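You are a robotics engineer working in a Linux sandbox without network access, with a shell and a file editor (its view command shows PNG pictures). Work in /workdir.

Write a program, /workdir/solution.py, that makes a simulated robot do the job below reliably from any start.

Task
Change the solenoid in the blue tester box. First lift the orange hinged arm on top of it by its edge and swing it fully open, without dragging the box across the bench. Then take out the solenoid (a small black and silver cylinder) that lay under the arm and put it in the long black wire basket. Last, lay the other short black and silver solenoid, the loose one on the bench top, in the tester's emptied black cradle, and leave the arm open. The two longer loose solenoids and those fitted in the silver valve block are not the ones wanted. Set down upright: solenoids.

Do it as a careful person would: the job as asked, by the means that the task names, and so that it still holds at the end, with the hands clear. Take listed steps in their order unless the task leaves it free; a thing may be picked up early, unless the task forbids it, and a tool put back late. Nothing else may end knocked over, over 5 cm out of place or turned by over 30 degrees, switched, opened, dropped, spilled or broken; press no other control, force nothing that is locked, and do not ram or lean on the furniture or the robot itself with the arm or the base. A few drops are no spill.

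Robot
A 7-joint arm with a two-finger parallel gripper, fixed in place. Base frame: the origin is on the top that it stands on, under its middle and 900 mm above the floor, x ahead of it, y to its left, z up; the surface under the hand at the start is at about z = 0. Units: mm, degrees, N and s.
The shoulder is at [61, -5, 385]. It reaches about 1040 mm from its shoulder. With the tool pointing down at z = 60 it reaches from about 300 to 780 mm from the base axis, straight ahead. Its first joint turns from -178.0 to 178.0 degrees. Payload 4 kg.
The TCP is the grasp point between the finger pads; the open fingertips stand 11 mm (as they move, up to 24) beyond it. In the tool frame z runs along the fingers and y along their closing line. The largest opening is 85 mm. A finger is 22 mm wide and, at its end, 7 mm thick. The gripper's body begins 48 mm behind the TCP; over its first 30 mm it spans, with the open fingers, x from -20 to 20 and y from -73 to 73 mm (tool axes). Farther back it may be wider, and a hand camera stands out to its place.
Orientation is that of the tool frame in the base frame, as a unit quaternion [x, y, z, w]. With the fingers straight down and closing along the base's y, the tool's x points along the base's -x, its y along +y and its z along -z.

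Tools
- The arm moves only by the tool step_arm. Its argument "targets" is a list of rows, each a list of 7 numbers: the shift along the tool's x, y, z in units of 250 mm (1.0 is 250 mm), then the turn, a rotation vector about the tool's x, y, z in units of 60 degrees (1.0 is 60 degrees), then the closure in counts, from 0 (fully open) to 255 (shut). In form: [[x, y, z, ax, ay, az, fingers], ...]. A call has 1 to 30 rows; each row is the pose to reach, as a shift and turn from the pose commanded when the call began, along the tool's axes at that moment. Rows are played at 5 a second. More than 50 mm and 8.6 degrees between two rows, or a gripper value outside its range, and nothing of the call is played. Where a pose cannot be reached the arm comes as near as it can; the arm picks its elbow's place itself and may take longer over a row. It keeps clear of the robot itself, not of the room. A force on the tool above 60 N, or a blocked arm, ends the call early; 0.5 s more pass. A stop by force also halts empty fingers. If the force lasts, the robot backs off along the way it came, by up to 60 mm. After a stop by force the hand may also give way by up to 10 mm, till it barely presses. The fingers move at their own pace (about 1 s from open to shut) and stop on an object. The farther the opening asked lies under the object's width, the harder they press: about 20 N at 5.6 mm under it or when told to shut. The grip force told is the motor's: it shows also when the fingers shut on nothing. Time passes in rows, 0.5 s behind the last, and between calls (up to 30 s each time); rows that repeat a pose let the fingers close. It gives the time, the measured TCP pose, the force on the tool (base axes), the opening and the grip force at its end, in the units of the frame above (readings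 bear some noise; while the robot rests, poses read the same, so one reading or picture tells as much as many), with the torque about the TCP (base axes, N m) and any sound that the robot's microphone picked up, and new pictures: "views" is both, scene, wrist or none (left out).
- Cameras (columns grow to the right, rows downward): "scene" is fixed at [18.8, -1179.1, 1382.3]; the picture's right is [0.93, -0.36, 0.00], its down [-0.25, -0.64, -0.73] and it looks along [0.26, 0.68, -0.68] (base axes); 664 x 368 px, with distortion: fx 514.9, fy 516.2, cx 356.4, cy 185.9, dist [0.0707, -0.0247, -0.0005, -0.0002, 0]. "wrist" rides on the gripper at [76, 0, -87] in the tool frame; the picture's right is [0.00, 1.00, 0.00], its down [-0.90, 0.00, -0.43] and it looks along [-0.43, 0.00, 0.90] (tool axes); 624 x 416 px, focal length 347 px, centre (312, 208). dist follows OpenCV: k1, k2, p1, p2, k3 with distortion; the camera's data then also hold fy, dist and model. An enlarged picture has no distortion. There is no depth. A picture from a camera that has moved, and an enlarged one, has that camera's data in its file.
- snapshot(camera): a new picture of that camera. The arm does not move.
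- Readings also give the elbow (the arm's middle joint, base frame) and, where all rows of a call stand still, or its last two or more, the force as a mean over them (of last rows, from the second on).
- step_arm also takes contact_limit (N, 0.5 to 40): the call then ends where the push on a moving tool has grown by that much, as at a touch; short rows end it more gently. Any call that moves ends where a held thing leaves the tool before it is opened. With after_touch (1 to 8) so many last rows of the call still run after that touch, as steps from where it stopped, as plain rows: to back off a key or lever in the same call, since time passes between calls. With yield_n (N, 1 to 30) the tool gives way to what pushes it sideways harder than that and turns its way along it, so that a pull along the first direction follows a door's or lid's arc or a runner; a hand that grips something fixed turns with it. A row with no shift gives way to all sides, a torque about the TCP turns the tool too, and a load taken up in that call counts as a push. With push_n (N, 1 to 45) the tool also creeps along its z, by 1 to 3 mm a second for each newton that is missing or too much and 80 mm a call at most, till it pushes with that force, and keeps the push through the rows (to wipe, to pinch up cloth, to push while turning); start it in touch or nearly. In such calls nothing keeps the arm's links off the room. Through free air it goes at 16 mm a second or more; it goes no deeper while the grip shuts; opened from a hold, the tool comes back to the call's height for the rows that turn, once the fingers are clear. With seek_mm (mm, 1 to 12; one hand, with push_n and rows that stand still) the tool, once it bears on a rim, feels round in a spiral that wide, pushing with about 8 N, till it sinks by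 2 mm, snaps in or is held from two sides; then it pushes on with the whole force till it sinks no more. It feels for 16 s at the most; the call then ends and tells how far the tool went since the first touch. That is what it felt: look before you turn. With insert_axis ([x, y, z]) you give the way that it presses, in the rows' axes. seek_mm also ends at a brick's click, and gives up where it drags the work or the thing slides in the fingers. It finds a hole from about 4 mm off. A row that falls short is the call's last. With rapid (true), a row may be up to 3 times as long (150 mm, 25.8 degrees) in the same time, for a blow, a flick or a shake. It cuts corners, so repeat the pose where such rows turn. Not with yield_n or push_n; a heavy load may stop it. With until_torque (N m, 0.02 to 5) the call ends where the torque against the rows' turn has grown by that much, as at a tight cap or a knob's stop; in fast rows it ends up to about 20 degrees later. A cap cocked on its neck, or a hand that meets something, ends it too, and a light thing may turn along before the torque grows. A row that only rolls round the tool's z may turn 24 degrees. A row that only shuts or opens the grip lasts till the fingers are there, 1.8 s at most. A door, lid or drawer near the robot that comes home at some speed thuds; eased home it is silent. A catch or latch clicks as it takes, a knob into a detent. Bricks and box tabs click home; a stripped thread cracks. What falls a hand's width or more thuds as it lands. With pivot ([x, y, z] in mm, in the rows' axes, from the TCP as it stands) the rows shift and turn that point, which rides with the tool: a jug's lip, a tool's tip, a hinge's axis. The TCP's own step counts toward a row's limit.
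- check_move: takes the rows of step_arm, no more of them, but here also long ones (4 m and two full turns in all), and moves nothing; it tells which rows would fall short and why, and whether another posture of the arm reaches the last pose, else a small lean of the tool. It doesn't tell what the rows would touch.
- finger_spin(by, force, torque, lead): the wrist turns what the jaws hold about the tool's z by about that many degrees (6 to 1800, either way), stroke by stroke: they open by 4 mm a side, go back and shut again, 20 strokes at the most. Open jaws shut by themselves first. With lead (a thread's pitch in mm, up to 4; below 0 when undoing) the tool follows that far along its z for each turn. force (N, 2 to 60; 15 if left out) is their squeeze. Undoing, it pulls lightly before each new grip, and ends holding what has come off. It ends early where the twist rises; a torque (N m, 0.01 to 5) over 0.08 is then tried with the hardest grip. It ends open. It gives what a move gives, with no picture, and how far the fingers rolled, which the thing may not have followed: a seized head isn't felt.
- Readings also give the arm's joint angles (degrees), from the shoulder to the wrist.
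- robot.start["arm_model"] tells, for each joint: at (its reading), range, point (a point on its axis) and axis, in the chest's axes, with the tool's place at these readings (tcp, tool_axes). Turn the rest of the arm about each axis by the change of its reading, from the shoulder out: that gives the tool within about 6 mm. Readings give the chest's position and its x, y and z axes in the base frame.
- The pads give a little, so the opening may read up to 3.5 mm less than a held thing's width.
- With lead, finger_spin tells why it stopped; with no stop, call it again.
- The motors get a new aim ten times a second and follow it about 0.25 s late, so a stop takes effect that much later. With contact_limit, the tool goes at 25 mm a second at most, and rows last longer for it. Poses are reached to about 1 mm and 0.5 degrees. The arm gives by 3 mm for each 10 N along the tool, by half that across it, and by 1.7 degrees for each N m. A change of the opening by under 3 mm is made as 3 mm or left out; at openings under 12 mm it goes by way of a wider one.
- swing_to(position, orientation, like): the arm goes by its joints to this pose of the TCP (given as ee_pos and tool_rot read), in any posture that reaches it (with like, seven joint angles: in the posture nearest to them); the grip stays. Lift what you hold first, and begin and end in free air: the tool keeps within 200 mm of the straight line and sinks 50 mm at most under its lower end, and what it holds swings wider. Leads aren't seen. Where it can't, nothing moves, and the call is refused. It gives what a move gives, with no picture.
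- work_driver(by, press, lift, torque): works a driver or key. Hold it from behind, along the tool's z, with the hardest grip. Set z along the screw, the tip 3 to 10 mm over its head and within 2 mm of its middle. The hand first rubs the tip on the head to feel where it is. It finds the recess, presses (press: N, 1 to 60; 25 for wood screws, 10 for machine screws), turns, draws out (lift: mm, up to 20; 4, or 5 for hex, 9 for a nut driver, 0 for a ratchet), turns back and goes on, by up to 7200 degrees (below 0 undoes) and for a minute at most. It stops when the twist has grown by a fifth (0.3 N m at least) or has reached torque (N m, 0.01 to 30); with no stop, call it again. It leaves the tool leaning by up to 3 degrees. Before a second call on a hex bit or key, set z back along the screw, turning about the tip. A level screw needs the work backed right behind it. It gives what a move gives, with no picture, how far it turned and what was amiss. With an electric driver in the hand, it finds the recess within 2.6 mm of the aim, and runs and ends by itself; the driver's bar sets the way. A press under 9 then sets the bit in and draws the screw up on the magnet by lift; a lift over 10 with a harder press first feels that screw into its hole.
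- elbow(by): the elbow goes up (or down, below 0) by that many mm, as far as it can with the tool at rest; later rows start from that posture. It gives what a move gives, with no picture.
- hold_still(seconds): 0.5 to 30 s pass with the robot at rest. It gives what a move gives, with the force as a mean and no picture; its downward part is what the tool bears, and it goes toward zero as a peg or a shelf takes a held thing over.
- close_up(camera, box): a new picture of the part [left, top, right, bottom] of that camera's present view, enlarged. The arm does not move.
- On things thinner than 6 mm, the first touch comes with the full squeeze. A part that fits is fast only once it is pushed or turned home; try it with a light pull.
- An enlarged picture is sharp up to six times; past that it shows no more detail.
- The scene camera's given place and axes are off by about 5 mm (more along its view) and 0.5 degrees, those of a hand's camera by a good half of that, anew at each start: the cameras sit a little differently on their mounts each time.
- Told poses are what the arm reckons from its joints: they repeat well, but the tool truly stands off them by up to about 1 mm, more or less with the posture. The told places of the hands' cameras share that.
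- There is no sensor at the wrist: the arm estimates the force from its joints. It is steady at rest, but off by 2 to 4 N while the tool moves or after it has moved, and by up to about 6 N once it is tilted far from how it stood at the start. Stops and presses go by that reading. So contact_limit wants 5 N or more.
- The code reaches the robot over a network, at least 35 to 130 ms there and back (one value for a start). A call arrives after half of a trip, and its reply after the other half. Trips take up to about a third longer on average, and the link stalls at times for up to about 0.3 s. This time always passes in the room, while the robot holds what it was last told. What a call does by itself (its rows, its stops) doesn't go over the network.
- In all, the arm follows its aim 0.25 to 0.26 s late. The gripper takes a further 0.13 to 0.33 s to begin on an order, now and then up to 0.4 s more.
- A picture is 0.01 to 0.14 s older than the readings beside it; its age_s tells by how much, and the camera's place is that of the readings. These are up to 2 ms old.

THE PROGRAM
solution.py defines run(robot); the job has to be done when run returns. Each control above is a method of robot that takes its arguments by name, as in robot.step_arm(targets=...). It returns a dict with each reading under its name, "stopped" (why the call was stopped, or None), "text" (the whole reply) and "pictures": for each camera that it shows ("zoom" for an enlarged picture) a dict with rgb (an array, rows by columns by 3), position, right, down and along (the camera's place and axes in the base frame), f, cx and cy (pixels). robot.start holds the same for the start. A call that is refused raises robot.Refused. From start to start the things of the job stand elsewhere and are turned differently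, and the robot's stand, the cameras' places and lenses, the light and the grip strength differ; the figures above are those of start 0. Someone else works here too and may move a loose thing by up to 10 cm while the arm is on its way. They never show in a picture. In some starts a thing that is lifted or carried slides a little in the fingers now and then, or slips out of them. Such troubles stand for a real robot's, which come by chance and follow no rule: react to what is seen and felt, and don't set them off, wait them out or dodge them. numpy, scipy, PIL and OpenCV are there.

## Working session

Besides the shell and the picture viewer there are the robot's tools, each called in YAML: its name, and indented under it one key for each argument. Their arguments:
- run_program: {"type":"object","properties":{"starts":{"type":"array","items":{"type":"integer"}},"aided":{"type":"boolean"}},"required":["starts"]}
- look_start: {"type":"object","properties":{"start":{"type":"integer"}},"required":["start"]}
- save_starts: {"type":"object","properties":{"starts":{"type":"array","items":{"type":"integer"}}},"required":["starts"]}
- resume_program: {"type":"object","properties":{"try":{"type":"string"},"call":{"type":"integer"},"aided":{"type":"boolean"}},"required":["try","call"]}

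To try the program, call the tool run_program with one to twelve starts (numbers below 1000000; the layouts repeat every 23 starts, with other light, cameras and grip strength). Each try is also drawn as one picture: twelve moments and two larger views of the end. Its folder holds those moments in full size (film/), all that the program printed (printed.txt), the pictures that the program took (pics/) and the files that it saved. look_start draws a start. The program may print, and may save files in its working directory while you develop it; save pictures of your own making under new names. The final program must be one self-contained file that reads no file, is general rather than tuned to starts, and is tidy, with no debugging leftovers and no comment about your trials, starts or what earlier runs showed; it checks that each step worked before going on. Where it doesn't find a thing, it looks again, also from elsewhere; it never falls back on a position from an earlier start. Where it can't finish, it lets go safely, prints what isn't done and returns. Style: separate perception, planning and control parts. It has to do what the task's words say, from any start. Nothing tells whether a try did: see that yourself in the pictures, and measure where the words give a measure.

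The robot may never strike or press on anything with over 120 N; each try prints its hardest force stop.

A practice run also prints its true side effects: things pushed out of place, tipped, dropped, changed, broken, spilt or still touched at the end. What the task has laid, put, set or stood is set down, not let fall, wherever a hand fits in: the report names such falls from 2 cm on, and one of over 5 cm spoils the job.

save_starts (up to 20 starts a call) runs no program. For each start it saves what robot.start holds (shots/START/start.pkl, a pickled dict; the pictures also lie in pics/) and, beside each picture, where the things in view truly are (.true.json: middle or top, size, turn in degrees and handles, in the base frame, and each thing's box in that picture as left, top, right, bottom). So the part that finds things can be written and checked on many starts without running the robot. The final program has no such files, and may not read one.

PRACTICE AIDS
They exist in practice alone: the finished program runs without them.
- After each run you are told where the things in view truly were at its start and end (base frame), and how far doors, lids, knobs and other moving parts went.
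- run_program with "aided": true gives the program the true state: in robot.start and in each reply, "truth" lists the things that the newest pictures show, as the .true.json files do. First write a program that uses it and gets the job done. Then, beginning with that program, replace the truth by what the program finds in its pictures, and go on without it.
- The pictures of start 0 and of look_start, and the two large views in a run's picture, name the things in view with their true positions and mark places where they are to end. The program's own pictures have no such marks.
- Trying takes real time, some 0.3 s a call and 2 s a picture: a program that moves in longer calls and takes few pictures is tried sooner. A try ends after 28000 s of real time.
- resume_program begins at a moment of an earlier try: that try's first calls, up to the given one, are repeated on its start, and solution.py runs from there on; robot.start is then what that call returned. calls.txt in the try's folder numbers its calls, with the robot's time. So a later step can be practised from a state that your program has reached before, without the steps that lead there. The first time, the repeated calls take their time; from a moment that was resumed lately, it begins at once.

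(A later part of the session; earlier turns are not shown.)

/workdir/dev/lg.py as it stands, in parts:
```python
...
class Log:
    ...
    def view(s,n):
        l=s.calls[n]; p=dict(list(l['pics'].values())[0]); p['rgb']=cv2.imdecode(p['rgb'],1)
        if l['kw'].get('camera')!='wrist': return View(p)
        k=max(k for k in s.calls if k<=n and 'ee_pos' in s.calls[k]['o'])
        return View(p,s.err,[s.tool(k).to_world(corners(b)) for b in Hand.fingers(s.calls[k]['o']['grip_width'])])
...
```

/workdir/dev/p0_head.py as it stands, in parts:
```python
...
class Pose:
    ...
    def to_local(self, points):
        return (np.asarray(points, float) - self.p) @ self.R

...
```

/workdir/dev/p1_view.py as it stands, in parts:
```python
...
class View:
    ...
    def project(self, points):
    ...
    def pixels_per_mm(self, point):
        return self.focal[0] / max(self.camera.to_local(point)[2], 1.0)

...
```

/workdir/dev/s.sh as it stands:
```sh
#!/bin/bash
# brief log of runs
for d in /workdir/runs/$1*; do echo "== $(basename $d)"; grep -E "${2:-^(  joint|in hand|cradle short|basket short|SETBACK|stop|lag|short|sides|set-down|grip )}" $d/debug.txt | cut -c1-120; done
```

run_program:
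  starts: [122,131,132,133,134,135,136,137,138,139]

```text
start 122: the program ran to its end; ended at 197 s after 100 calls; force stops 0; side effects: none; picture: runs/023_start122/film.png
truly, at the start (base frame, mm): probe arm middle [562.0, 109.0, 115.0], turned to 0.1 degrees (shut -9.0, open 106.0); spare solenoid middle [550.0, 86.0, 94.0], turned -45.0 degrees; mesh basket top [890.0, -99.0, 5.0], turned -25.0 degrees; lock-up solenoid middle [173.0, -226.0, 16.0], turned 136.0 degrees; tester cradle top [544.0, 92.0, 79.0], turned -45.0 degrees; solenoid tester middle [544.0, 92.0, 60.0], turned -45.0 degrees; tester on key middle [516.0, 7.0, 35.0], slid to -0.0 (shut 0.0, open 2.0); test key middle [544.0, -22.0, 35.0], slid to -0.0 (shut 0.0, open 2.0); servo cover middle [375.0, -49.0, 6.0], turned -45.0 degrees; steel parts dish middle [474.0, -134.0, 21.0], turned -45.0 degrees; funnel middle [276.0, 50.0, 63.0], turned -45.0 degrees
truly, at the end (base frame, mm): probe arm middle [600.0, 147.0, 152.0], turned to 106.0 degrees (shut -9.0, open 106.0); spare solenoid middle [799.0, -75.0, 19.0], turned -27.0 degrees; mesh basket top [890.0, -99.0, 5.0], turned -25.0 degrees; lock-up solenoid middle [544.0, 92.0, 95.0], turned -45.0 degrees; tester cradle top [544.0, 92.0, 79.0], turned -45.0 degrees; solenoid tester middle [544.0, 92.0, 60.0], turned -45.0 degrees; tester on key middle [516.0, 7.0, 35.0], slid to -0.0 (shut 0.0, open 2.0); test key middle [544.0, -22.0, 35.0], slid to -0.0 (shut 0.0, open 2.0); solenoid tester plug middle [723.0, 328.0, 200.0], turned -45.0 degrees; solenoid tester cord middle [664.0, 264.0, 38.0]; servo cover middle [375.0, -49.0, 6.0], turned -45.0 degrees; steel parts dish middle [474.0, -134.0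, 21.0], turned -45.0 degrees; bath heat key middle [315.0, 259.0, 45.0], slid to -0.0 (shut 0.0, open 2.0); funnel middle [276.0, 50.0, 63.0], turned -45.0 degrees; bath lid middle [311.0, 396.0, 205.0], turned -45.0 degrees; bath start key middle [287.0, 287.0, 45.0], slid to -0.0 (shut 0.0, open 2.0)
truly, parts that move: probe arm turns from -9 (shut) to 106 (open) degrees: 0.1 at the start, 0.1 to 106 on the way, 106 at the end; tester on key slides from 0 (shut) to 2 (open) mm: -0 at the start, -0 to -0 on the way, -0 at the end; test key slides from 0 (shut) to 2 (open) mm: -0 at the start, -0 to -0 on the way, -0 at the end; bath heat key slides from 0 (shut) to 2 (open) mm: -0 at the start, -0 to -0 on the way, -0 at the end; bath start key slides from 0 (shut) to 2 (open) mm: -0 at the start, -0 to -0 on the way, -0 at the end
Trying again: the new solenoid is no longer where it was.
Done: the old solenoid is in the basket, the new one in the cradle, and the orange arm is open.

start 131: the program ran to its end; ended at 160 s after 83 calls; force stops 0; side effects: none; picture: runs/023_start131/film.png
truly, at the start (base frame, mm): probe arm middle [455.0, 145.0, 115.0], turned to 0.1 degrees (shut -9.0, open 106.0); spare solenoid middle [444.0, 121.0, 94.0], turned -45.0 degrees; lock-up solenoid middle [269.0, -395.0, 16.0], turned -16.0 degrees; tester cradle top [438.0, 127.0, 79.0], turned -45.0 degrees; solenoid tester middle [438.0, 127.0, 60.0], turned -45.0 degrees; test key middle [438.0, 14.0, 35.0], slid to -0.0 (shut 0.0, open 2.0); tester on key middle [410.0, 42.0, 35.0], slid to -0.0 (shut 0.0, open 2.0); steel parts dish middle [368.0, -99.0, 21.0], turned -45.0 degrees
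truly, at the end (base frame, mm): probe arm middle [494.0, 183.0, 152.0], turned to 106.0 degrees (shut -9.0, open 106.0); spare solenoid middle [829.0, 54.0, 19.0], turned -45.0 degrees; lock-up solenoid middle [437.0, 127.0, 95.0], turned -45.0 degrees; tester cradle top [438.0, 127.0, 79.0], turned -45.0 degrees; solenoid tester middle [438.0, 127.0, 60.0], turned -45.0 degrees; tester on key middle [410.0, 42.0, 35.0], slid to -0.0 (shut 0.0, open 2.0); test key middle [438.0, 14.0, 35.0], slid to -0.0 (shut 0.0, open 2.0); solenoid tester plug middle [617.0, 363.0, 200.0], turned -45.0 degrees; solenoid tester cord middle [558.0, 299.0, 38.0]; servo cover middle [269.0, -14.0, 6.0], turned -45.0 degrees; steel parts dish middle [368.0, -99.0, 21.0], turned -45.0 degrees; bath heat key middle [209.0, 294.0, 45.0], slid to -0.0 (shut 0.0, open 2.0); funnel middle [170.0, 85.0, 63.0], turned -45.0 degrees; bath lid middle [205.0, 431.0, 205.0], turned -45.0 degrees; ultrasonic bath plug middle [419.0, 561.0, 270.0], turned -45.0 degrees
truly, parts that move: probe arm turns from -9 (shut) to 106 (open) degrees: 0.1 at the start, 0.1 to 106 on the way, 106 at the end; test key slides from 0 (shut) to 2 (open) mm: -0 at the start, -0 to -0 on the way, -0 at the end; tester on key slides from 0 (shut) to 2 (open) mm: -0 at the start, -0 to -0 on the way, -0 at the end; pliers handle turns from 0 (shut) to 24 (open) degrees: -0 at the start, -0 to -0 on the way, -0 at the end; bath heat key slides from 0 (shut) to 2 (open) mm: -0 at the start, -0 to -0 on the way, -0 at the end
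Done: the old solenoid is in the basket, the new one in the cradle, and the orange arm is open.

start 132: the program ran to its end; ended at 188 s after 97 calls; force stops 0; side effects: none; picture: runs/023_start132/film.png
truly, at the start (base frame, mm): probe arm middle [526.0, 74.0, 115.0], turned to 0.1 degrees (shut -9.0, open 106.0); spare solenoid middle [515.0, 51.0, 94.0], turned -45.0 degrees; lock-up solenoid middle [327.0, -241.0, 16.0], turned -25.0 degrees; tester cradle top [509.0, 57.0, 79.0], turned -45.0 degrees; solenoid tester middle [509.0, 57.0, 60.0], turned -45.0 degrees; test key middle [509.0, -57.0, 35.0], slid to -0.0 (shut 0.0, open 2.0); tester on key middle [480.0, -29.0, 35.0], slid to -0.0 (shut 0.0, open 2.0); steel parts dish middle [438.0, -170.0, 21.0], turned -45.0 degrees
truly, at the end (base frame, mm): probe arm middle [564.0, 112.0, 152.0], turned to 106.0 degrees (shut -9.0, open 106.0); spare solenoid middle [930.0, -40.0, 19.0], turned -54.0 degrees; lock-up solenoid middle [510.0, 57.0, 95.0], turned -45.0 degrees; tester cradle top [509.0, 57.0, 79.0], turned -45.0 degrees; solenoid tester middle [509.0, 57.0, 60.0], turned -45.0 degrees; tester on key middle [480.0, -29.0, 35.0], slid to -0.0 (shut 0.0, open 2.0); test key middle [509.0, -57.0, 35.0], slid to -0.0 (shut 0.0, open 2.0); solenoid tester plug middle [688.0, 292.0, 200.0], turned -45.0 degrees; solenoid tester cord middle [628.0, 229.0, 38.0]; servo cover middle [339.0, -85.0, 6.0], turned -45.0 degrees; steel parts dish middle [438.0, -170.0, 21.0], turned -45.0 degrees; bath heat key middle [280.0, 224.0, 45.0], slid to -0.0 (shut 0.0, open 2.0); funnel middle [240.0, 14.0, 63.0], turned -45.0 degrees; bath lid middle [276.0, 361.0, 205.0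], turned -45.0 degrees
truly, parts that move: probe arm turns from -9 (shut) to 106 (open) degrees: 0.1 at the start, 0.1 to 106 on the way, 106 at the end; test key slides from 0 (shut) to 2 (open) mm: -0 at the start, -0 to -0 on the way, -0 at the end; tester on key slides from 0 (shut) to 2 (open) mm: -0 at the start, -0 to -0 on the way, -0 at the end; bath heat key slides from 0 (shut) to 2 (open) mm: -0 at the start, -0 to -0 on the way, -0 at the end
Trying again: the new solenoid is no longer where it was.
Done: the old solenoid is in the basket, the new one in the cradle, and the orange arm is open.

start 133: the program ran to its end; ended at 288 s after 148 calls; force stops 0; side effects: none; picture: runs/023_start133/film.png
truly, at the start (base frame, mm): probe arm middle [562.0, 39.0, 115.0], turned to 0.1 degrees (shut -9.0, open 106.0); spare solenoid middle [550.0, 15.0, 94.0], turned -45.0 degrees; mesh basket top [956.0, -142.0, 5.0], turned -35.0 degrees; lock-up solenoid middle [298.0, -355.0, 16.0], turned -119.0 degrees; tester cradle top [544.0, 21.0, 79.0], turned -45.0 degrees; solenoid tester middle [544.0, 21.0, 60.0], turned -45.0 degrees; bath lid middle [311.0, 325.0, 205.0], turned -45.0 degrees; solenoid tester plug middle [723.0, 257.0, 200.0], turned -45.0 degrees; test key middle [544.0, -92.0, 35.0], slid to -0.0 (shut 0.0, open 2.0); funnel middle [276.0, -21.0, 63.0], turned -45.0 degrees; solenoid tester cord middle [664.0, 193.0, 38.0]; ultrasonic bath middle [311.0, 325.0, 93.0], turned -45.0 degrees; servo cover middle [375.0, -120.0, 6.0], turned -45.0 degrees
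truly, at the end (base frame, mm): probe arm middle [600.0, 77.0, 152.0], turned to 106.0 degrees (shut -9.0, open 106.0); spare solenoid middle [893.0, -87.0, 19.0], turned -34.0 degrees; mesh basket top [956.0, -142.0, 5.0], turned -35.0 degrees; lock-up solenoid middle [543.0, 21.0, 95.0], turned 135.0 degrees; tester cradle top [544.0, 21.0, 79.0], turned -45.0 degrees; solenoid tester middle [544.0, 21.0, 60.0], turned -45.0 degrees; tester on key middle [516.0, -64.0, 35.0], slid to -0.0 (shut 0.0, open 2.0); test key middle [544.0, -92.0, 35.0], slid to -0.0 (shut 0.0, open 2.0); solenoid tester plug middle [723.0, 257.0, 200.0], turned -45.0 degrees; solenoid tester cord middle [664.0, 193.0, 38.0]; servo cover middle [375.0, -120.0, 6.0], turned -45.0 degrees; steel parts dish middle [474.0, -205.0, 21.0], turned -45.0 degrees; bath heat key middle [315.0, 188.0, 45.0], slid to -0.0 (shut 0.0, open 2.0); funnel middle [276.0, -21.0, 63.0], turned -45.0 degrees; bath lid middle [311.0, 325.0, 205.0], turned -45.0 degrees; ultrasonic bath plug middle [525.0, 455.0, 270.0], turned -45.0 degrees
truly, parts that move: probe arm turns from -9 (shut) to 106 (open) degrees: 0.1 at the start, 0.1 to 106 on the way, 106 at the end; test key slides from 0 (shut) to 2 (open) mm: -0 at the start, -0 to -0 on the way, -0 at the end; tester on key slides from 0 (shut) to 2 (open) mm: -0 at the start, -0 to -0 on the way, -0 at the end; bath heat key slides from 0 (shut) to 2 (open) mm: -0 at the start, -0 to -0 on the way, -0 at the end
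Trying again: the solenoid slipped out of the fingers.
Trying again: the solenoid slipped out of the fingers.
Trying again: the solenoid slipped out of the fingers.
Trying again: the solenoid slipped out of the fingers.
Not done: set the old solenoid down upright (it lies in the basket where the hand cannot take it).

start 134: the program ran to its end; ended at 249 s after 134 calls; force stops 0; side effects: none; picture: runs/023_start134/film.png
truly, at the start (base frame, mm): probe arm middle [562.0, 109.0, 115.0], turned to 0.1 degrees (shut -9.0, open 106.0); spare solenoid middle [550.0, 86.0, 94.0], turned -45.0 degrees; mesh basket top [871.0, -94.0, 5.0], turned -83.0 degrees; lock-up solenoid middle [433.0, -320.0, 16.0], turned 41.0 degrees; tester cradle top [544.0, 92.0, 79.0], turned -45.0 degrees; solenoid tester middle [544.0, 92.0, 60.0], turned -45.0 degrees
truly, at the end (base frame, mm): probe arm middle [600.0, 147.0, 152.0], turned to 106.0 degrees (shut -9.0, open 106.0); spare solenoid middle [881.0, -37.0, 19.0], turned -77.0 degrees; lock-up solenoid middle [543.0, 91.0, 95.0], turned -44.0 degrees; tester cradle top [544.0, 92.0, 79.0], turned -45.0 degrees; solenoid tester middle [544.0, 92.0, 60.0], turned -45.0 degrees; tester on key middle [516.0, 7.0, 35.0], slid to -0.0 (shut 0.0, open 2.0); test key middle [544.0, -22.0, 35.0], slid to -0.0 (shut 0.0, open 2.0); solenoid tester plug middle [723.0, 328.0, 200.0], turned -45.0 degrees; solenoid tester cord middle [664.0, 264.0, 38.0]; servo cover middle [375.0, -49.0, 6.0], turned -45.0 degrees; steel parts dish middle [474.0, -134.0, 21.0], turned -45.0 degrees; bath heat key middle [315.0, 259.0, 45.0], slid to -0.0 (shut 0.0, open 2.0); funnel middle [276.0, 50.0, 63.0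], turned -45.0 degrees; bath lid middle [311.0, 396.0, 205.0], turned -45.0 degrees; bath start key middle [287.0, 287.0, 45.0], slid to -0.0 (shut 0.0, open 2.0); ultrasonic bath plug middle [525.0, 526.0, 270.0], turned -45.0 degrees
truly, parts that move: probe arm turns from -9 (shut) to 106 (open) degrees: 0.1 at the start, 0.1 to 106 on the way, 106 at the end; tester on key slides from 0 (shut) to 2 (open) mm: -0 at the start, -0 to -0 on the way, -0 at the end; test key slides from 0 (shut) to 2 (open) mm: -0 at the start, -0 to -0 on the way, -0 at the end; bath heat key slides from 0 (shut) to 2 (open) mm: -0 at the start, -0 to -0 on the way, -0 at the end; bath start key slides from 0 (shut) to 2 (open) mm: -0 at the start, -0 to -0 on the way, -0 at the end; pliers handle turns from 0 (shut) to 24 (open) degrees: -0 at the start, -0 to -0 on the way, -0 at the end
Trying again: the solenoid slipped out of the fingers.
Trying again: the new solenoid is no longer where it was.
Done: the old solenoid is in the basket, the new one in the cradle, and the orange arm is open.

start 135: the program ran to its end; ended at 160 s after 80 calls; force stops 0; side effects: none; picture: runs/023_start135/film.png
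truly, at the start (base frame, mm): probe arm middle [526.0, 74.0, 115.0], turned to 0.1 degrees (shut -9.0, open 106.0); spare solenoid middle [515.0, 51.0, 94.0], turned -45.0 degrees; lock-up solenoid middle [480.0, -381.0, 16.0], turned -89.0 degrees; tester cradle top [509.0, 57.0, 79.0], turned -45.0 degrees; solenoid tester middle [509.0, 57.0, 60.0], turned -45.0 degrees; ultrasonic bath plug middle [490.0, 490.0, 270.0], turned -45.0 degrees; bath lid middle [276.0, 361.0, 205.0], turned -45.0 degrees; solenoid tester plug middle [688.0, 292.0, 200.0], turned -45.0 degrees; ultrasonic bath cord middle [447.0, 474.0, 68.0]; ultrasonic bath middle [276.0, 361.0, 93.0], turned -45.0 degrees; lid middle [205.0, 629.0, 216.0], turned -45.0 degrees
truly, at the end (base frame, mm): probe arm middle [564.0, 112.0, 152.0], turned to 106.0 degrees (shut -9.0, open 106.0); spare solenoid middle [751.0, -99.0, 19.0], turned -57.0 degrees; lock-up solenoid middle [509.0, 59.0, 95.0], turned -45.0 degrees; tester cradle top [509.0, 57.0, 79.0], turned -45.0 degrees; solenoid tester middle [509.0, 57.0, 60.0], turned -45.0 degrees; tester on key middle [480.0, -29.0, 35.0], slid to -0.0 (shut 0.0, open 2.0); test key middle [509.0, -57.0, 35.0], slid to -0.0 (shut 0.0, open 2.0); solenoid tester plug middle [688.0, 292.0, 200.0], turned -45.0 degrees; solenoid tester cord middle [628.0, 229.0, 38.0]; servo cover middle [339.0, -85.0, 6.0], turned -45.0 degrees; steel parts dish middle [438.0, -170.0, 21.0], turned -45.0 degrees; bath heat key middle [280.0, 224.0, 45.0], slid to -0.0 (shut 0.0, open 2.0); funnel middle [240.0, 14.0, 63.0], turned -45.0 degrees; bath lid middle [276.0, 361.0, 205.0], turned -45.0 degrees; mesh basket middle [819.0, -159.0, 72.0], turned 122.0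 degrees
truly, parts that move: probe arm turns from -9 (shut) to 106 (open) degrees: 0.1 at the start, 0.1 to 106 on the way, 106 at the end; tester on key slides from 0 (shut) to 2 (open) mm: -0 at the start, -0 to -0 on the way, -0 at the end; test key slides from 0 (shut) to 2 (open) mm: -0 at the start, -0 to -0 on the way, -0 at the end; pliers handle turns from 0 (shut) to 24 (open) degrees: -0 at the start, -0 to -0 on the way, -0 at the end; bath heat key slides from 0 (shut) to 2 (open) mm: -0 at the start, -0 to -0 on the way, -0 at the end
Done: the old solenoid is in the basket, the new one in the cradle, and the orange arm is open.

start 136: the program ran to its end; ended at 187 s after 93 calls; force stops 0; side effects: none; picture: runs/023_start136/film.png
truly, at the start (base frame, mm): probe arm middle [562.0, 39.0, 115.0], turned to 0.1 degrees (shut -9.0, open 106.0); spare solenoid middle [550.0, 15.0, 94.0], turned -45.0 degrees; mesh basket top [870.0, -45.0, 5.0], turned 137.0 degrees; lock-up solenoid middle [376.0, -497.0, 16.0], turned -130.0 degrees; tester cradle top [544.0, 21.0, 79.0], turned -45.0 degrees; solenoid tester middle [544.0, 21.0, 60.0], turned -45.0 degrees; steel parts dish middle [474.0, -205.0, 21.0], turned -45.0 degrees
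truly, at the end (base frame, mm): probe arm middle [600.0, 77.0, 152.0], turned to 106.0 degrees (shut -9.0, open 106.0); spare solenoid middle [794.0, 9.0, 20.0], turned -45.0 degrees; mesh basket top [870.0, -45.0, 5.0], turned 137.0 degrees; lock-up solenoid middle [543.0, 22.0, 95.0], turned -45.0 degrees; tester cradle top [544.0, 21.0, 79.0], turned -45.0 degrees; solenoid tester middle [544.0, 21.0, 60.0], turned -45.0 degrees; tester on key middle [516.0, -64.0, 35.0], slid to -0.0 (shut 0.0, open 2.0); test key middle [544.0, -92.0, 35.0], slid to -0.0 (shut 0.0, open 2.0); solenoid tester plug middle [723.0, 257.0, 200.0], turned -45.0 degrees; solenoid tester cord middle [664.0, 193.0, 38.0]; servo cover middle [375.0, -120.0, 6.0], turned -45.0 degrees; steel parts dish middle [474.0, -205.0, 21.0], turned -45.0 degrees; bath heat key middle [315.0, 188.0, 45.0], slid to -0.0 (shut 0.0, open 2.0); funnel middle [276.0, -21.0, 63.0], turned -45.0 degrees; bath lid middle [311.0, 325.0, 205.0], turned -45.0 degrees; mesh basket middle [870.0, -45.0, 72.0], turned 137.0 degrees
truly, parts that move: probe arm turns from -9 (shut) to 106 (open) degrees: 0.1 at the start, 0.1 to 106 on the way, 106 at the end; tester on key slides from 0 (shut) to 2 (open) mm: -0 at the start, -0 to -0 on the way, -0 at the end; test key slides from 0 (shut) to 2 (open) mm: -0 at the start, -0 to -0 on the way, -0 at the end; pliers handle turns from 0 (shut) to 24 (open) degrees: -0 at the start, -0 to -0 on the way, -0 at the end; bath heat key slides from 0 (shut) to 2 (open) mm: -0 at the start, -0 to -0 on the way, -0 at the end
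Trying again: the new solenoid is no longer where it was.
Done: the old solenoid is in the basket, the new one in the cradle, and the orange arm is open.

start 137: the program ran to its end; ended at 621 s after 363 calls; force stops 0; side effects: lockup solenoid tipped; lockup solenoid was dropped, not set down; lock-up solenoid was let fall 16 cm into its place; picture: runs/023_start137/film.png
truly, at the start (base frame, mm): probe arm middle [370.0, 474.0, 115.0], turned to 0.1 degrees (shut -9.0, open 106.0); spare solenoid middle [378.0, 450.0, 94.0], turned 0.0 degrees; mesh basket top [779.0, 474.0, 5.0], turned -171.0 degrees; lock-up solenoid middle [367.0, 100.0, 16.0], turned -127.0 degrees; tester cradle top [370.0, 450.0, 79.0], turned 0.0 degrees; solenoid tester middle [370.0, 450.0, 60.0], turned 0.0 degrees
truly, at the end (base frame, mm): probe arm middle [370.0, 528.0, 152.0], turned to 106.0 degrees (shut -9.0, open 106.0); spare solenoid middle [682.0, 471.0, 19.0], turned 7.0 degrees; lock-up solenoid middle [419.0, 155.0, 27.0], turned -62.0 degrees; tester cradle top [370.0, 450.0, 79.0], turned 0.0 degrees; solenoid tester middle [370.0, 450.0, 60.0], turned 0.0 degrees; bath lid middle [-10.0, 500.0, 205.0], turned 0.0 degrees; ultrasonic bath plug middle [50.0, 743.0, 270.0], turned 0.0 degrees; ultrasonic bath middle [-10.0, 500.0, 93.0], turned 0.0 degrees; lid middle [-250.0, 640.0, 216.0], turned 0.0 degrees; ultrasonic bath cord middle [31.0, 701.0, 68.0]; paint brush middle [-30.0, 250.0, 8.0], turned 5.0 degrees; funnel middle [210.0, 230.0, 63.0], turned 0.0 degrees; measuring jug middle [-240.0, 420.0, 73.0], turned 90.0 degrees
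truly, parts that move: probe arm turns from -9 (shut) to 106 (open) degrees: 0.1 at the start, 0.1 to 106 on the way, 106 at the end; tester on key slides from 0 (shut) to 2 (open) mm: -0 at the start, -0 to -0 on the way, -0 at the end; test key slides from 0 (shut) to 2 (open) mm: -0 at the start, -0 to -0 on the way, -0 at the end; bath start key slides from 0 (shut) to 2 (open) mm: -0 at the start, -0 to -0 on the way, -0 at the end; pliers handle turns from 0 (shut) to 24 (open) degrees: -0 at the start, -0 to -0 on the way, -0 at the end; bath heat key slides from 0 (shut) to 2 (open) mm: -0 at the start, -0 to -0 on the way, -0 at the end
Trying again: the solenoid slipped out of the fingers.
Trying again: the old solenoid is no longer where it was.
Trying again: the solenoid slipped out of the fingers.
Trying again: the solenoid slipped out of the fingers.
Stopped, because the new solenoid was not found.
Not done: lay the new solenoid in the cradle; leave the orange arm open.

start 138: the program ran to its end; ended at 192 s after 103 calls; force stops 0; side effects: none; picture: runs/023_start138/film.png
truly, at the start (base frame, mm): probe arm middle [455.0, 215.0, 115.0], turned to 0.1 degrees (shut -9.0, open 106.0); spare solenoid middle [444.0, 192.0, 94.0], turned -45.0 degrees; mesh basket top [802.0, -19.0, 5.0], turned 173.0 degrees; lock-up solenoid middle [335.0, -179.0, 16.0], turned -96.0 degrees; tester cradle top [438.0, 198.0, 79.0], turned -45.0 degrees; solenoid tester middle [438.0, 198.0, 60.0], turned -45.0 degrees
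truly, at the end (base frame, mm): probe arm middle [494.0, 254.0, 152.0], turned to 106.0 degrees (shut -9.0, open 106.0); spare solenoid middle [765.0, -46.0, 19.0], turned -7.0 degrees; lock-up solenoid middle [439.0, 198.0, 95.0], turned 135.0 degrees; tester cradle top [438.0, 198.0, 79.0], turned -45.0 degrees; solenoid tester middle [438.0, 198.0, 60.0], turned -45.0 degrees; tester on key middle [410.0, 113.0, 35.0], slid to -0.0 (shut 0.0, open 2.0); test key middle [438.0, 84.0, 35.0], slid to -0.0 (shut 0.0, open 2.0); solenoid tester plug middle [617.0, 434.0, 200.0], turned -45.0 degrees; solenoid tester cord middle [558.0, 370.0, 38.0]; servo cover middle [269.0, 57.0, 6.0], turned -45.0 degrees; steel parts dish middle [368.0, -28.0, 21.0], turned -45.0 degrees; bath heat key middle [209.0, 365.0, 45.0], slid to -0.0 (shut 0.0, open 2.0); funnel middle [170.0, 156.0, 63.0], turned -45.0 degrees; bath lid middle [205.0, 502.0, 205.0], turned -45.0 degrees; bath start key middle [181.0, 393.0, 45.0], slid to -0.0 (shut 0.0, open 2.0); ultrasonic bath plug middle [419.0, 632.0, 270.0], turned -45.0 degrees
truly, parts that move: probe arm turns from -9 (shut) to 106 (open) degrees: 0.1 at the start, 0.1 to 106 on the way, 106 at the end; tester on key slides from 0 (shut) to 2 (open) mm: -0 at the start, -0 to -0 on the way, -0 at the end; test key slides from 0 (shut) to 2 (open) mm: -0 at the start, -0 to -0 on the way, -0 at the end; bath heat key slides from 0 (shut) to 2 (open) mm: -0 at the start, -0 to -0 on the way, -0 at the end; bath start key slides from 0 (shut) to 2 (open) mm: -0 at the start, -0 to -0 on the way, -0 at the end; pliers handle turns from 0 (shut) to 24 (open) degrees: -0 at the start, -0 to -0 on the way, -0 at the end
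Trying again: the solenoid slipped out of the fingers.
Done: the old solenoid is in the basket, the new one in the cradle, and the orange arm is open.

start 139: the program ran to its end; ended at 339 s after 173 calls; force stops 0; side effects: none; picture: runs/023_start139/film.png
truly, at the start (base frame, mm): probe arm middle [526.0, 74.0, 115.0], turned to 0.1 degrees (shut -9.0, open 106.0); spare solenoid middle [515.0, 51.0, 94.0], turned -45.0 degrees; mesh basket top [868.0, -75.0, 5.0], turned -57.0 degrees; lock-up solenoid middle [219.0, -417.0, 16.0], turned -57.0 degrees; tester cradle top [509.0, 57.0, 79.0], turned -45.0 degrees; solenoid tester middle [509.0, 57.0, 60.0], turned -45.0 degrees; ultrasonic bath plug middle [490.0, 490.0, 270.0], turned -45.0 degrees; solenoid tester plug middle [688.0, 292.0, 200.0], turned -45.0 degrees; bath lid middle [276.0, 361.0, 205.0], turned -45.0 degrees; solenoid tester cord middle [628.0, 229.0, 38.0]; ultrasonic bath cord middle [447.0, 474.0, 68.0]; ultrasonic bath middle [276.0, 361.0, 93.0], turned -45.0 degrees
truly, at the end (base frame, mm): probe arm middle [564.0, 112.0, 152.0], turned to 106.0 degrees (shut -9.0, open 106.0); spare solenoid middle [809.0, 9.0, 20.0], turned -48.0 degrees; mesh basket top [868.0, -75.0, 5.0], turned -57.0 degrees; lock-up solenoid middle [509.0, 57.0, 95.0], turned -46.0 degrees; tester cradle top [509.0, 57.0, 79.0], turned -45.0 degrees; solenoid tester middle [509.0, 57.0, 60.0], turned -45.0 degrees; tester on key middle [480.0, -29.0, 35.0], slid to -0.0 (shut 0.0, open 2.0); test key middle [509.0, -57.0, 35.0], slid to -0.0 (shut 0.0, open 2.0); solenoid tester plug middle [688.0, 292.0, 200.0], turned -45.0 degrees; solenoid tester cord middle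 [628.0, 229.0, 38.0]; servo cover middle [339.0, -85.0, 6.0], turned -45.0 degrees; steel parts dish middle [438.0, -170.0, 21.0], turned -45.0 degrees; bath heat key middle [280.0, 224.0, 45.0], slid to -0.0 (shut 0.0, open 2.0); funnel middle [240.0, 14.0, 63.0], turned -45.0 degrees; bath lid middle [276.0, 361.0, 205.0], turned -45.0 degrees
truly, parts that move: probe arm turns from -9 (shut) to 106 (open) degrees: 0.1 at the start, 0.1 to 106 on the way, 106 at the end; tester on key slides from 0 (shut) to 2 (open) mm: -0 at the start, -0 to -0 on the way, -0 at the end; test key slides from 0 (shut) to 2 (open) mm: -0 at the start, -0 to -0 on the way, -0 at the end; pliers handle turns from 0 (shut) to 24 (open) degrees: -0 at the start, -0 to -0 on the way, -0 at the end; bath heat key slides from 0 (shut) to 2 (open) mm: -0 at the start, -0 to -0 on the way, -0 at the end
Trying again: the solenoid slipped out of the fingers.
Trying again: the solenoid slipped out of the fingers.
Trying again: the solenoid slipped out of the fingers.
Trying again: the new solenoid is no longer where it was.
Done: the old solenoid is in the basket, the new one in the cradle, and the orange arm is open.
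```

```bash
cd /workdir; dev/s.sh 023_start133 '^(  joint|in hand|cradle short|basket short|SETBACK|stop|lag|short|sides|set-down|grip |grasp|fit wrist old 35|swing)'; dev/s.sh 023_start137 '^(  joint|in hand|cradle short|basket short|SETBACK|stop|lag|short|sides|set-down|grip |grasp|fit wrist ... 35|confirm|swing)' | head -60; dev/s.sh 023_start122 '^(swing|SETB)'
```

```text
== 023_start133
fit wrist old 35 [551.2 13.4 91.5] -44.9 0.31 0.01 55.2
set-down 51.3 [-67.9 15.9 -12.4 -17.9 15.1] 17.3 45.9
set-down 51.3 [-72.7 16.7 -9.2 -17.4 13.9] 14.8 39.6
set-down 10.0 [-78.1 10.5 0.0 -16.4 11.2] 0.00 6.63
  joint [551.5 13.3 91.0] -44.7 0.14 0.25 54.9
grip 10.0 22.8
stop stopped in row 5: the held thing left the tool; the commande [546.2 7.6 169.6] [-0.5 -2.6 1.7]
SETBACK the solenoid slipped out of the fingers
fit wrist old 35 [556.4 9.6 92.7] -43.7 -1.41 -59.3 48.6
sides 2 [556.9 10.0 91.1] -43.0 -0.43 -59.8 51.6
grasp 66.0 51.3 [-6.9 7.2 -138.9]
  joint [557.0 10.0 91.2] -42.8 -0.28 -59.8 51.2
grip 50.8 20.1
in hand [-0.2 1.1 -1.6] [5.0 -0.5 -4.5] 39.8
cradle short 0.65 -0.00 [-0.2 -2.5 2.5]
fit wrist old 35 [547.1 20.3 91.7] -46.0 -1.44 -0.46 56.6
set-down 51.3 [-67.9 15.9 -12.4 -17.9 15.1] 17.3 45.9
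set-down 51.3 [-72.7 16.7 -9.2 -17.4 13.9] 14.8 39.6
set-down 10.0 [-78.1 10.5 0.0 -16.4 11.2] 0.00 6.63
  joint [547.3 20.4 91.6] -45.9 -1.38 -0.01 55.6
grip 10.0 23.2
stop stopped in row 5: the held thing left the tool; the commande [540.8 15.6 172.7] [1.2 -2.8 0.7]
SETBACK the solenoid slipped out of the fingers
fit wrist old 35 [539.0 22.0 91.2] -44.3 -0.40 -0.39 57.8
set-down 51.3 [-67.9 15.9 -12.4 -17.9 15.1] 17.3 45.9
set-down 51.3 [-72.7 16.7 -9.2 -17.4 13.9] 14.8 39.6
set-down 10.0 [-78.1 10.5 0.0 -16.4 11.2] 0.00 6.63
  joint [539.1 22.0 91.3] -44.1 -0.33 -0.03 54.8
grip 10.0 22.8
in hand [-0.2 0.4 -1.9] [-3.2 0.8 1.0] 28.7
stop stopped in row 14: the held thing left the tool; the command [881.8 -90.7 152.2] [-0.1 -1.9 2.5]
SETBACK the solenoid slipped out of the fingers
fit wrist old 35 [894.5 -88.9 16.6] -34.7 0.18 0.14 37.7
grasp inf None None
grasp 5.06 54.5 [-0.1 -0.1 27.4]
  joint [295.6 -358.1 12.4] -118.9 -0.59 -0.32 57.0
grip 54.0 20.7
stop stopped in row 5: the held thing left the tool; the commande [296.4 -354.9 227.3] [-0.1 -3.0 0.7]
SETBACK the solenoid slipped out of the fingers
grasp 5.12 54.5 [0.2 0.1 29.1]
  joint [291.4 -358.1 12.4] -117.7 0.24 -0.30 58.6
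grip 54.0 19.1
in hand [0.4 0.0 -1.7] [0.2 -2.6 2.2] 44.6
stop stopped in row 7: the force on the tool changed by as much a [544.0 21.5 107.3] [0.1 -1.4 0.4]
cradle short 5.56 0.00 [0.1 -1.4 0.4]
sides 2 [540.5 23.0 90.7] 136.0 -1.08 0.28 51.3
== 023_start137
fit wrist old 35 [381.9 449.7 91.2] 0.01 -0.35 -0.63 55.7
set-down 51.3 [-78.0 -12.1 -3.5 -13.3 0.4] 7.56 19.1
set-down 51.3 [-74.8 -12.2 -1.6 -13.1 -0.5] 3.50 11.3
set-down 10.0 [-96.4 14.2 -1.8 -2.9 14.1] 0.00 2.22
confirm [381.3 449.9 91.0] 0.45 -0.58 0.51 55.1
  joint [381.6 449.7 91.5] 0.07 -0.25 0.58 52.8
grip 9.90 21.8
stop stopped in row 7: the held thing left the tool; the commande [381.8 441.6 178.5] [-0.1 1.9 0.4]
SETBACK the solenoid slipped out of the fingers
fit wrist old 35 [386.9 446.6 93.9] -3.42 -3.62 -68.5 50.0
sides 2 [386.7 446.8 91.6] -3.88 -0.52 -80.2 45.3
grasp 169.5 51.3 [-5.3 8.5 -151.1]
confirm [385.6 449.4 95.3] -0.38 -1.82 -93.0 9.93
SETBACK the old solenoid is no longer where it was
fit wrist old 35 [415.6 438.6 98.6] -3.78 -4.75 177.8 25.6
fit wrist old 35 [441.2 447.0 87.7] -0.64 9.64 -83.9 35.7
sides 2 [441.0 446.8 88.0] -0.85 11.1 -89.4 36.2
grasp 213.6 51.3 [-1.5 11.6 39.1]
confirm [441.4 446.0 86.6] 0.54 11.3 -90.1 42.5
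  joint [441.2 446.8 87.9] -0.45 11.0 -89.4 36.9
grip 51.9 21.2
in hand [-0.4 -2.0 0.4] [6.2 -0.2 3.1] 47.0
cradle short 0.45 -35.0 [-2.6 2.2 -1.1]
fit wrist old 35 [375.4 446.3 91.6] -0.52 -1.25 -30.6 56.2
sides 2 [375.4 446.7 91.0] -0.47 -1.29 -30.3 49.0
grasp 14.7 51.3 [-1.1 -0.7 -146.1]
confirm [375.0 446.8 90.7] -1.41 -2.57 -29.2 53.1
  joint [375.1 446.8 90.9] -0.23 -0.66 -29.9 47.5
grip 51.3 19.3
in hand [-0.3 1.3 -1.5] [-0.8 0.5 1.4] 40.3
cradle short 0.59 0.00 [-1.1 1.1 -0.9]
fit wrist old 35 [374.8 450.1 91.8] 0.23 -1.43 0.76 55.0
set-down 51.3 [-78.0 -12.1 -3.5 -13.3 0.4] 7.56 19.1
set-down 51.3 [-74.8 -12.2 -1.6 -13.1 -0.5] 3.50 11.3
set-down 10.0 [-96.4 14.2 -1.8 -2.9 14.1] 0.00 2.22
confirm [374.2 450.2 91.2] 0.21 -1.04 0.28 57.6
  joint [374.6 450.3 91.2] 0.15 -1.24 0.67 53.1
grip 9.90 22.1
in hand [0.1 1.1 -0.9] [-2.0 1.1 -0.1] 28.6
basket short 0.20 0.00 [-0.5 1.9 -0.7]
fit wrist old 35 [684.7 471.1 16.8] 5.90 -1.32 0.59 37.8
fit wrist new 35 [366.1 97.7 12.0] -126.6 0.98 -0.50 57.4
grasp 16.5 54.5 [7.9 6.2 133.4]
confirm [366.4 97.3 10.7] -126.1 -0.52 -0.10 57.5
  joint [366.0 97.6 11.8] -126.2 -0.35 -0.16 56.5
grip 53.9 19.8
stop stopped in row 12: the held thing left the tool; the command [395.0 150.2 248.1] [-0.8 1.0 1.7]
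SETBACK the solenoid slipped out of the fingers
fit wrist new 35 [388.4 125.5 19.3] 118.4 8.42 148.1 19.8
fit wrist new 35 [396.2 99.4 17.9] -153.2 -11.7 -88.0 39.6
sides 2 [395.3 99.3 12.4] -153.1 -0.91 -111.2 46.2
grasp 241.6 54.5 [17.5 9.6 116.1]
confirm [395.7 99.0 11.8] -154.1 -5.43 -116.2 50.1
  joint [395.5 99.3 12.5] -153.1 -0.93 -112.1 45.6
grip 53.9 20.4
stop stopped in row 16: the held thing left the tool; the command [425.0 217.5 232.4] [-1.3 1.5 -0.6]
SETBACK the solenoid slipped out of the fingers
fit wrist new 35 [415.3 219.5 19.2] -63.2 3.06 -179.5 17.9
fit wrist new 35 [363.6 565.6 20.0] 173.7 -3.87 170.2 17.9
== 023_start122
swing refused
SETBACK the new solenoid is no longer where it was
```

View /workdir/runs/023_start137/film.png

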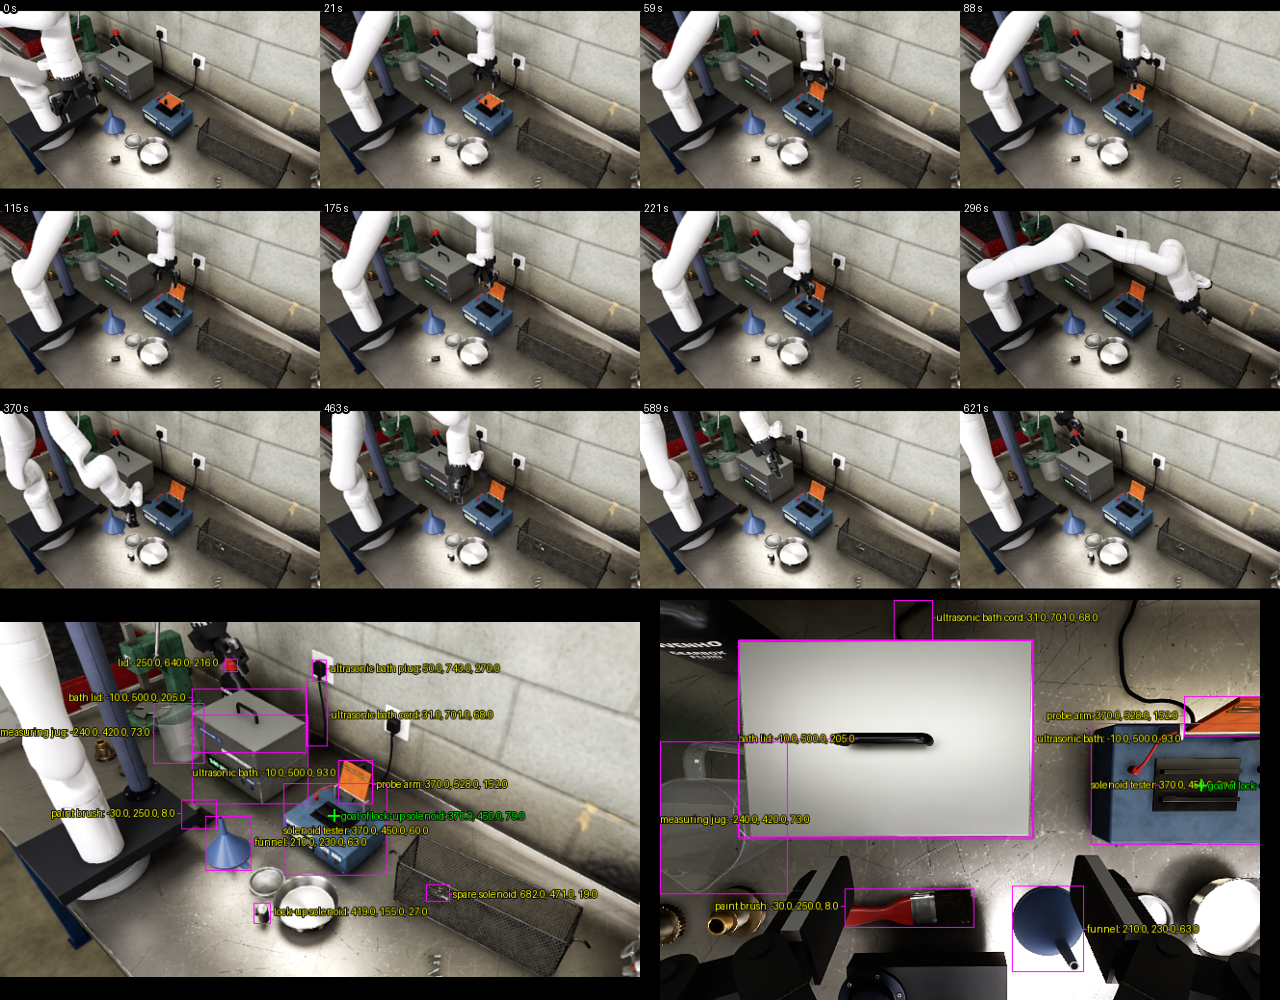

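```bash
cd /workdir; for d in runs/0{17,18,19,22,23}_*; do awk -v d=$(basename $d) '/^grip /{g=$2; n[g<15?"block":"other"]++} /left the tool/{s=s " " (g<15?"B":"e") "@" $(NF-3)} END{print d, "block picks",n["block"]+0,"other",n["other"]+0, s}' $d/debug.txt; done; grep -n "left the tool" runs/023_start137/debug.txt | tail -1; tail -n +$(grep -n "left the tool" runs/023_start137/debug.txt | tail -1 | cut -d: -f1) runs/023_start137/debug.txt | head -50 | cut -c1-100
```

```text
017_start0 block picks 0 other 2 
017_start10 block picks 0 other 8  e@249.1] e@158.1] e@155.9] e@200.2]
017_start11 block picks 1 other 1 
017_start14 block picks 1 other 1 
017_start16 block picks 1 other 1 
017_start18 block picks 1 other 2  e@250.7]
017_start19 block picks 1 other 1 
017_start6 block picks 1 other 1 
018_start11 block picks 0 other 3 
018_start16 block picks 0 other 5  e@70.4] e@77.1]
018_start17 block picks 1 other 1 
018_start19 block picks 0 other 2 
018_start3 block picks 0 other 5  e@247.7] e@86.2]
018_start33 block picks 0 other 2 
019_start101 block picks 0 other 2 
019_start104 block picks 0 other 2 
019_start107 block picks 0 other 2 
019_start112 block picks 0 other 3 
019_start113 block picks 0 other 2 
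019_start114 block picks 0 other 2 
019_start97 block picks 0 other 2 
019_start98 block picks 3 other 1 
022_start116 block picks 2 other 6  B@179.1] e@73.5] e@248.9]
022_start117 block picks 1 other 1 
022_start118 block picks 1 other 1 
022_start119 block picks 2 other 1 
022_start121 block picks 1 other 1 
022_start122 block picks 0 other 3  e@141.9] e@98.2]
022_start123 block picks 1 other 1 
022_start126 block picks 1 other 3  e@251.0] e@190.6]
022_start129 block picks 1 other 1 
022_start130 block picks 3 other 4  B@173.9] B@178.4] e@62.5]
023_start122 block picks 0 other 2 
023_start131 block picks 1 other 1 
023_start132 block picks 1 other 1 
023_start133 block picks 3 other 3  B@169.6] B@172.7] B@152.2] e@227.3]
023_start134 block picks 2 other 2  B@165.8]
023_start135 block picks 0 other 2 
023_start136 block picks 0 other 2 
023_start137 block picks 2 other 4  B@178.5] e@248.1] e@232.4]
023_start138 block picks 0 other 3  e@193.2]
023_start139 block picks 2 other 4  B@249.8] e@155.0] e@182.6]
145:stop stopped in row 16: the held thing left the tool; the command [425.0 217.5 232.4] [-1.3 1.5 -0.6]
stop stopped in row 16: the held thing left the tool; the command [425.0 217.5 232.4] [-1.3 1.5 -0.6
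SETBACK the solenoid slipped out of the fingers
  #184 t=None close_up wrist
fit wrist new 35 [415.3 219.5 19.2] -63.2 3.06 -179.5 17.9
  #185 t=None snapshot wrist
  #186 t=None close_up wrist
fit wrist new 50 [416.5 216.9 19.4] -59.4 1.80 149.9 18.7
  #187 t=None close_up wrist
fit wrist new 50 [337.0 188.6 17.1] -2.18 27.5 132.8 18.5
  #188 t=None close_up wrist
fit wrist new 50 [421.6 155.0 20.7] -118.9 -17.7 -160.5 17.8
  #189 t=None close_up wrist
fit wrist new 50 [434.8 260.7 19.5] 79.0 20.1 -154.2 16.5
  #190 t=None close_up wrist
fit wrist new 50 [490.5 188.0 13.3] 97.3 16.5 -109.2 19.0
  #191 t=None close_up wrist
fit wrist new 50 [354.4 193.1 19.0] 28.6 22.1 176.6 18.6
  #192 t=None close_up wrist
fit wrist new 50 [377.3 259.4 19.9] 168.5 -10.2 -176.2 14.1
  #193 t=None close_up wrist
fit wrist new 50 [441.9 164.5 20.0] -109.7 14.5 -165.3 16.7
  #194 t=None close_up wrist
fit wrist new 50 [309.6 223.3 16.6] -63.8 11.3 127.4 17.1
  #195 t=None close_up wrist
fit wrist new 50 [371.3 351.5 19.4] -55.6 4.18 -177.9 15.2
  #196 t=None close_up wrist
fit wrist new 50 [536.5 172.8 20.0] -50.3 6.23 -162.7 14.9
  #198 t=None snapshot wrist
  #199 t=None close_up wrist
fit wrist new 50 [327.5 443.6 100.6] -176.5 -10.2 -172.2 31.1
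kinds 34.5 32.8
  #200 t=None close_up wrist
fit wrist new 50 [326.6 443.7 97.1] -176.5 -11.6 -103.7 29.9
kinds 30.1 30.1
  #201 t=None close_up wrist
fit wrist new 50 [344.8 419.8 94.1] -178.0 -6.03 -14.5 22.3
  #202 t=None close_up wrist
fit wrist new 50 [393.2 568.2 13.4] 0.25 -2.34 -69.3 29.4
kinds 22.5 29.4
  #203 t=None close_up wrist
fit wrist new 50 [415.0 423.8 99.4] -2.14 -11.6 167.6 24.1
  #204 t=None close_up wrist
fit wrist new 50 [333.0 417.1 98.7] -90.4 9.98 151.0 24.2
  #205 t=None close_up wrist
fit wrist new 50 [265.8 521.8 91.8] 9.81 18.9 -128.3 20.2
  #206 t=None close_up wrist
fit wrist new 50 [489.6 381.4 18.3] -90.0 1.32 -140.7 23.9
  #207 t=None close_up wrist
fit wrist new 50 [429.1 528.6 95.1] 176.9 9.55 165.3 24.3
  #208 t=None close_up wrist
```

```bash
cd /workdir/dev; export OMP_NUM_THREADS=1 OPENBLAS_NUM_THREADS=1; cat > t40.py <<'E'
from lg import *
L=Log('023_start137'); P=np.array([419,155,27.])
for n,c in L.calls.items():
    if n>=184 and c['name'] in('close_up','snapshot'):
        v=L.view(n); px=v.project(P)
        if (px>30).all() and (px<v.size-30).all() and v.camera.to_local(P)[2]>0:
            d=v.camera.p-P
            print(n,c['name'],c['kw']['camera'],px,'ppm',round(v.pixels_per_mm(P),1),'off vertical',round(np.degrees(np.arccos(d[2]/np.linalg.norm(d)))),[m[:70] for m in L.msgs.get(n,[]) if m.startswith('fit')])
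E
python t40.py
```

```text
184 close_up wrist [470.2 342.1] ppm 2.8 off vertical 19 ['fit wrist new 35 [415.3 219.5 19.2] -63.2 3.06 -179.5 17.9']
185 snapshot wrist [372.7 149.9] ppm 1.1 off vertical 19 []
186 close_up wrist [442.5 318.8] ppm 2.3 off vertical 19 ['fit wrist new 50 [416.5 216.9 19.4] -59.4 1.80 149.9 18.7']
187 close_up wrist [541.1 183.2] ppm 2.5 off vertical 19 ['fit wrist new 50 [337.0 188.6 17.1] -2.18 27.5 132.8 18.5']
188 close_up wrist [308.6 235.4] ppm 2.4 off vertical 19 ['fit wrist new 50 [421.6 155.0 20.7] -118.9 -17.7 -160.5 17.8']
189 close_up wrist [577.5 303.2] ppm 2.2 off vertical 19 ['fit wrist new 50 [434.8 260.7 19.5] 79.0 20.1 -154.2 16.5']
190 close_up wrist [345.1 292.8] ppm 2.1 off vertical 19 ['fit wrist new 50 [490.5 188.0 13.3] 97.3 16.5 -109.2 19.0']
191 close_up wrist [407.   99.2] ppm 2.6 off vertical 19 ['fit wrist new 50 [354.4 193.1 19.0] 28.6 22.1 176.6 18.6']
193 close_up wrist [211.1 309.3] ppm 2.2 off vertical 19 ['fit wrist new 50 [441.9 164.5 20.0] -109.7 14.5 -165.3 16.7']
196 close_up wrist [247.  266.9] ppm 1.9 off vertical 19 ['fit wrist new 50 [536.5 172.8 20.0] -50.3 6.23 -162.7 14.9']
225 snapshot wrist [355.9 171.3] ppm 0.8 off vertical 21 []
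226 close_up wrist [444.6 316.4] ppm 2.3 off vertical 21 ['fit wrist new 50 [399.5 268.6 19.9] -21.3 11.7 157.3 18.2']
227 close_up wrist [539.5 183. ] ppm 2.4 off vertical 21 ['fit wrist new 50 [308.6 224.5 16.8] -62.3 9.09 129.6 19.4']
228 close_up wrist [308.4 234.6] ppm 2.4 off vertical 21 ['fit wrist new 50 [415.2 149.0 20.0] -126.0 -6.48 -155.8 18.9']
231 close_up wrist [403.  100.5] ppm 2.5 off vertical 21 ['fit wrist new 50 [379.9 197.6 20.4] -159.9 -16.6 -161.9 17.2']
233 close_up wrist [213.8 367.1] ppm 2.2 off vertical 21 ['fit wrist new 50 [490.4 152.1 20.3] -86.3 -12.8 168.9 14.8']
261 snapshot scene [269.7 297.2] ppm 0.5 off vertical 37 []
262 close_up scene [340.8 124.1] ppm 2.8 off vertical 37 ['fit scene new 24 [417.8 160.6 12.9] 147.6 17.6 -82.2 37.4']
264 close_up wrist [328.8 232.8] ppm 2.9 off vertical 10 ['fit wrist new 35 [424.2 195.8 19.3] 108.9 -0.18 177.6 17.1']
266 snapshot wrist [204.1 254.6] ppm 0.7 off vertical 22 []
269 close_up wrist [527.6 141.7] ppm 3.4 off vertical 22 ['fit wrist new 24 [409.6 212.0 19.3] -77.5 22.5 170.6 18.5']
274 close_up wrist [319.5 268.7] ppm 3.4 off vertical 22 ['fit wrist new 24 [453.1 162.8 19.1] 168.5 5.74 146.0 18.6']
275 snapshot scene [269.7 297.2] ppm 0.5 off vertical 37 []
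277 close_up scene [356.  138.2] ppm 2.8 off vertical 37 ['fit scene new 24 [418.7 160.1 12.9] 147.4 11.0 -78.6 35.4']
286 close_up wrist [325.5 235.8] ppm 2.9 off vertical 10 ['fit wrist new 35 [426.6 197.6 20.0] 116.4 -4.73 -171.1 17.4']
298 snapshot scene [269.7 297.2] ppm 0.5 off vertical 37 []
300 close_up scene [352.7 132.8] ppm 2.8 off vertical 37 ['fit scene new 24 [418.6 160.1 12.9] 147.5 11.1 -78.5 36.5']
317 snapshot scene [269.7 297.2] ppm 0.5 off vertical 37 []
318 close_up scene [340.8 124.1] ppm 2.8 off vertical 37 ['fit scene new 24 [418.5 160.1 12.9] 147.6 11.0 -78.4 35.6']
329 snapshot wrist [411.7 251.2] ppm 0.7 off vertical 21 []
334 close_up wrist [561.3 174.4] ppm 3.4 off vertical 21 ['fit wrist new 24 [367.9 212.2 19.5] -120.7 39.7 171.8 13.1']
335 close_up wrist [346.3 215.9] ppm 3.4 off vertical 21 ['fit wrist new 24 [425.3 150.0 16.9] -74.7 -2.11 131.3 20.1']
338 snapshot scene [269.7 297.2] ppm 0.5 off vertical 37 []
340 close_up scene [334.8 121. ] ppm 2.8 off vertical 37 ['fit scene new 24 [418.7 160.1 13.0] 147.8 11.0 -77.8 36.2']
343 close_up wrist [323.5 234.3] ppm 2.9 off vertical 10 ['fit wrist new 35 [421.8 198.9 17.1] 109.7 -3.17 -131.6 18.4']
354 snapshot scene [269.7 297.2] ppm 0.5 off vertical 37 []
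357 close_up scene [340.9 132.9] ppm 2.8 off vertical 37 ['fit scene new 24 [418.8 160.1 12.8] 147.4 11.1 -77.8 34.5']
```

```bash
cd /workdir/dev; export OMP_NUM_THREADS=1 OPENBLAS_NUM_THREADS=1; python lg.py 2 1 023_start137:188,264,262,335; grep -E "^(fit wrist new 35|sides)" ../runs/023_start137/debug.txt | tail -22 | cut -c1-90
```

```text
sides 2 [386.7 446.8 91.6] -3.88 -0.52 -80.2 45.3
sides 2 [441.0 446.8 88.0] -0.85 11.1 -89.4 36.2
sides 2 [375.4 446.7 91.0] -0.47 -1.29 -30.3 49.0
fit wrist new 35 [366.1 97.7 12.0] -126.6 0.98 -0.50 57.4
fit wrist new 35 [388.4 125.5 19.3] 118.4 8.42 148.1 19.8
fit wrist new 35 [396.2 99.4 17.9] -153.2 -11.7 -88.0 39.6
sides 2 [395.3 99.3 12.4] -153.1 -0.91 -111.2 46.2
fit wrist new 35 [415.3 219.5 19.2] -63.2 3.06 -179.5 17.9
fit wrist new 35 [363.6 565.6 20.0] 173.7 -3.87 170.2 17.9
fit wrist new 35 [326.7 443.9 96.9] -175.7 -11.4 -103.9 31.8
sides 2 [324.1 443.1 103.2] -178.0 -4.16 165.9 16.7
fit wrist new 35 [424.2 195.8 19.3] 108.9 -0.18 177.6 17.1
fit wrist new 35 [426.6 197.6 20.0] 116.4 -4.73 -171.1 17.4
fit wrist new 35 [421.8 198.9 17.1] 109.7 -3.17 -131.6 18.4
```

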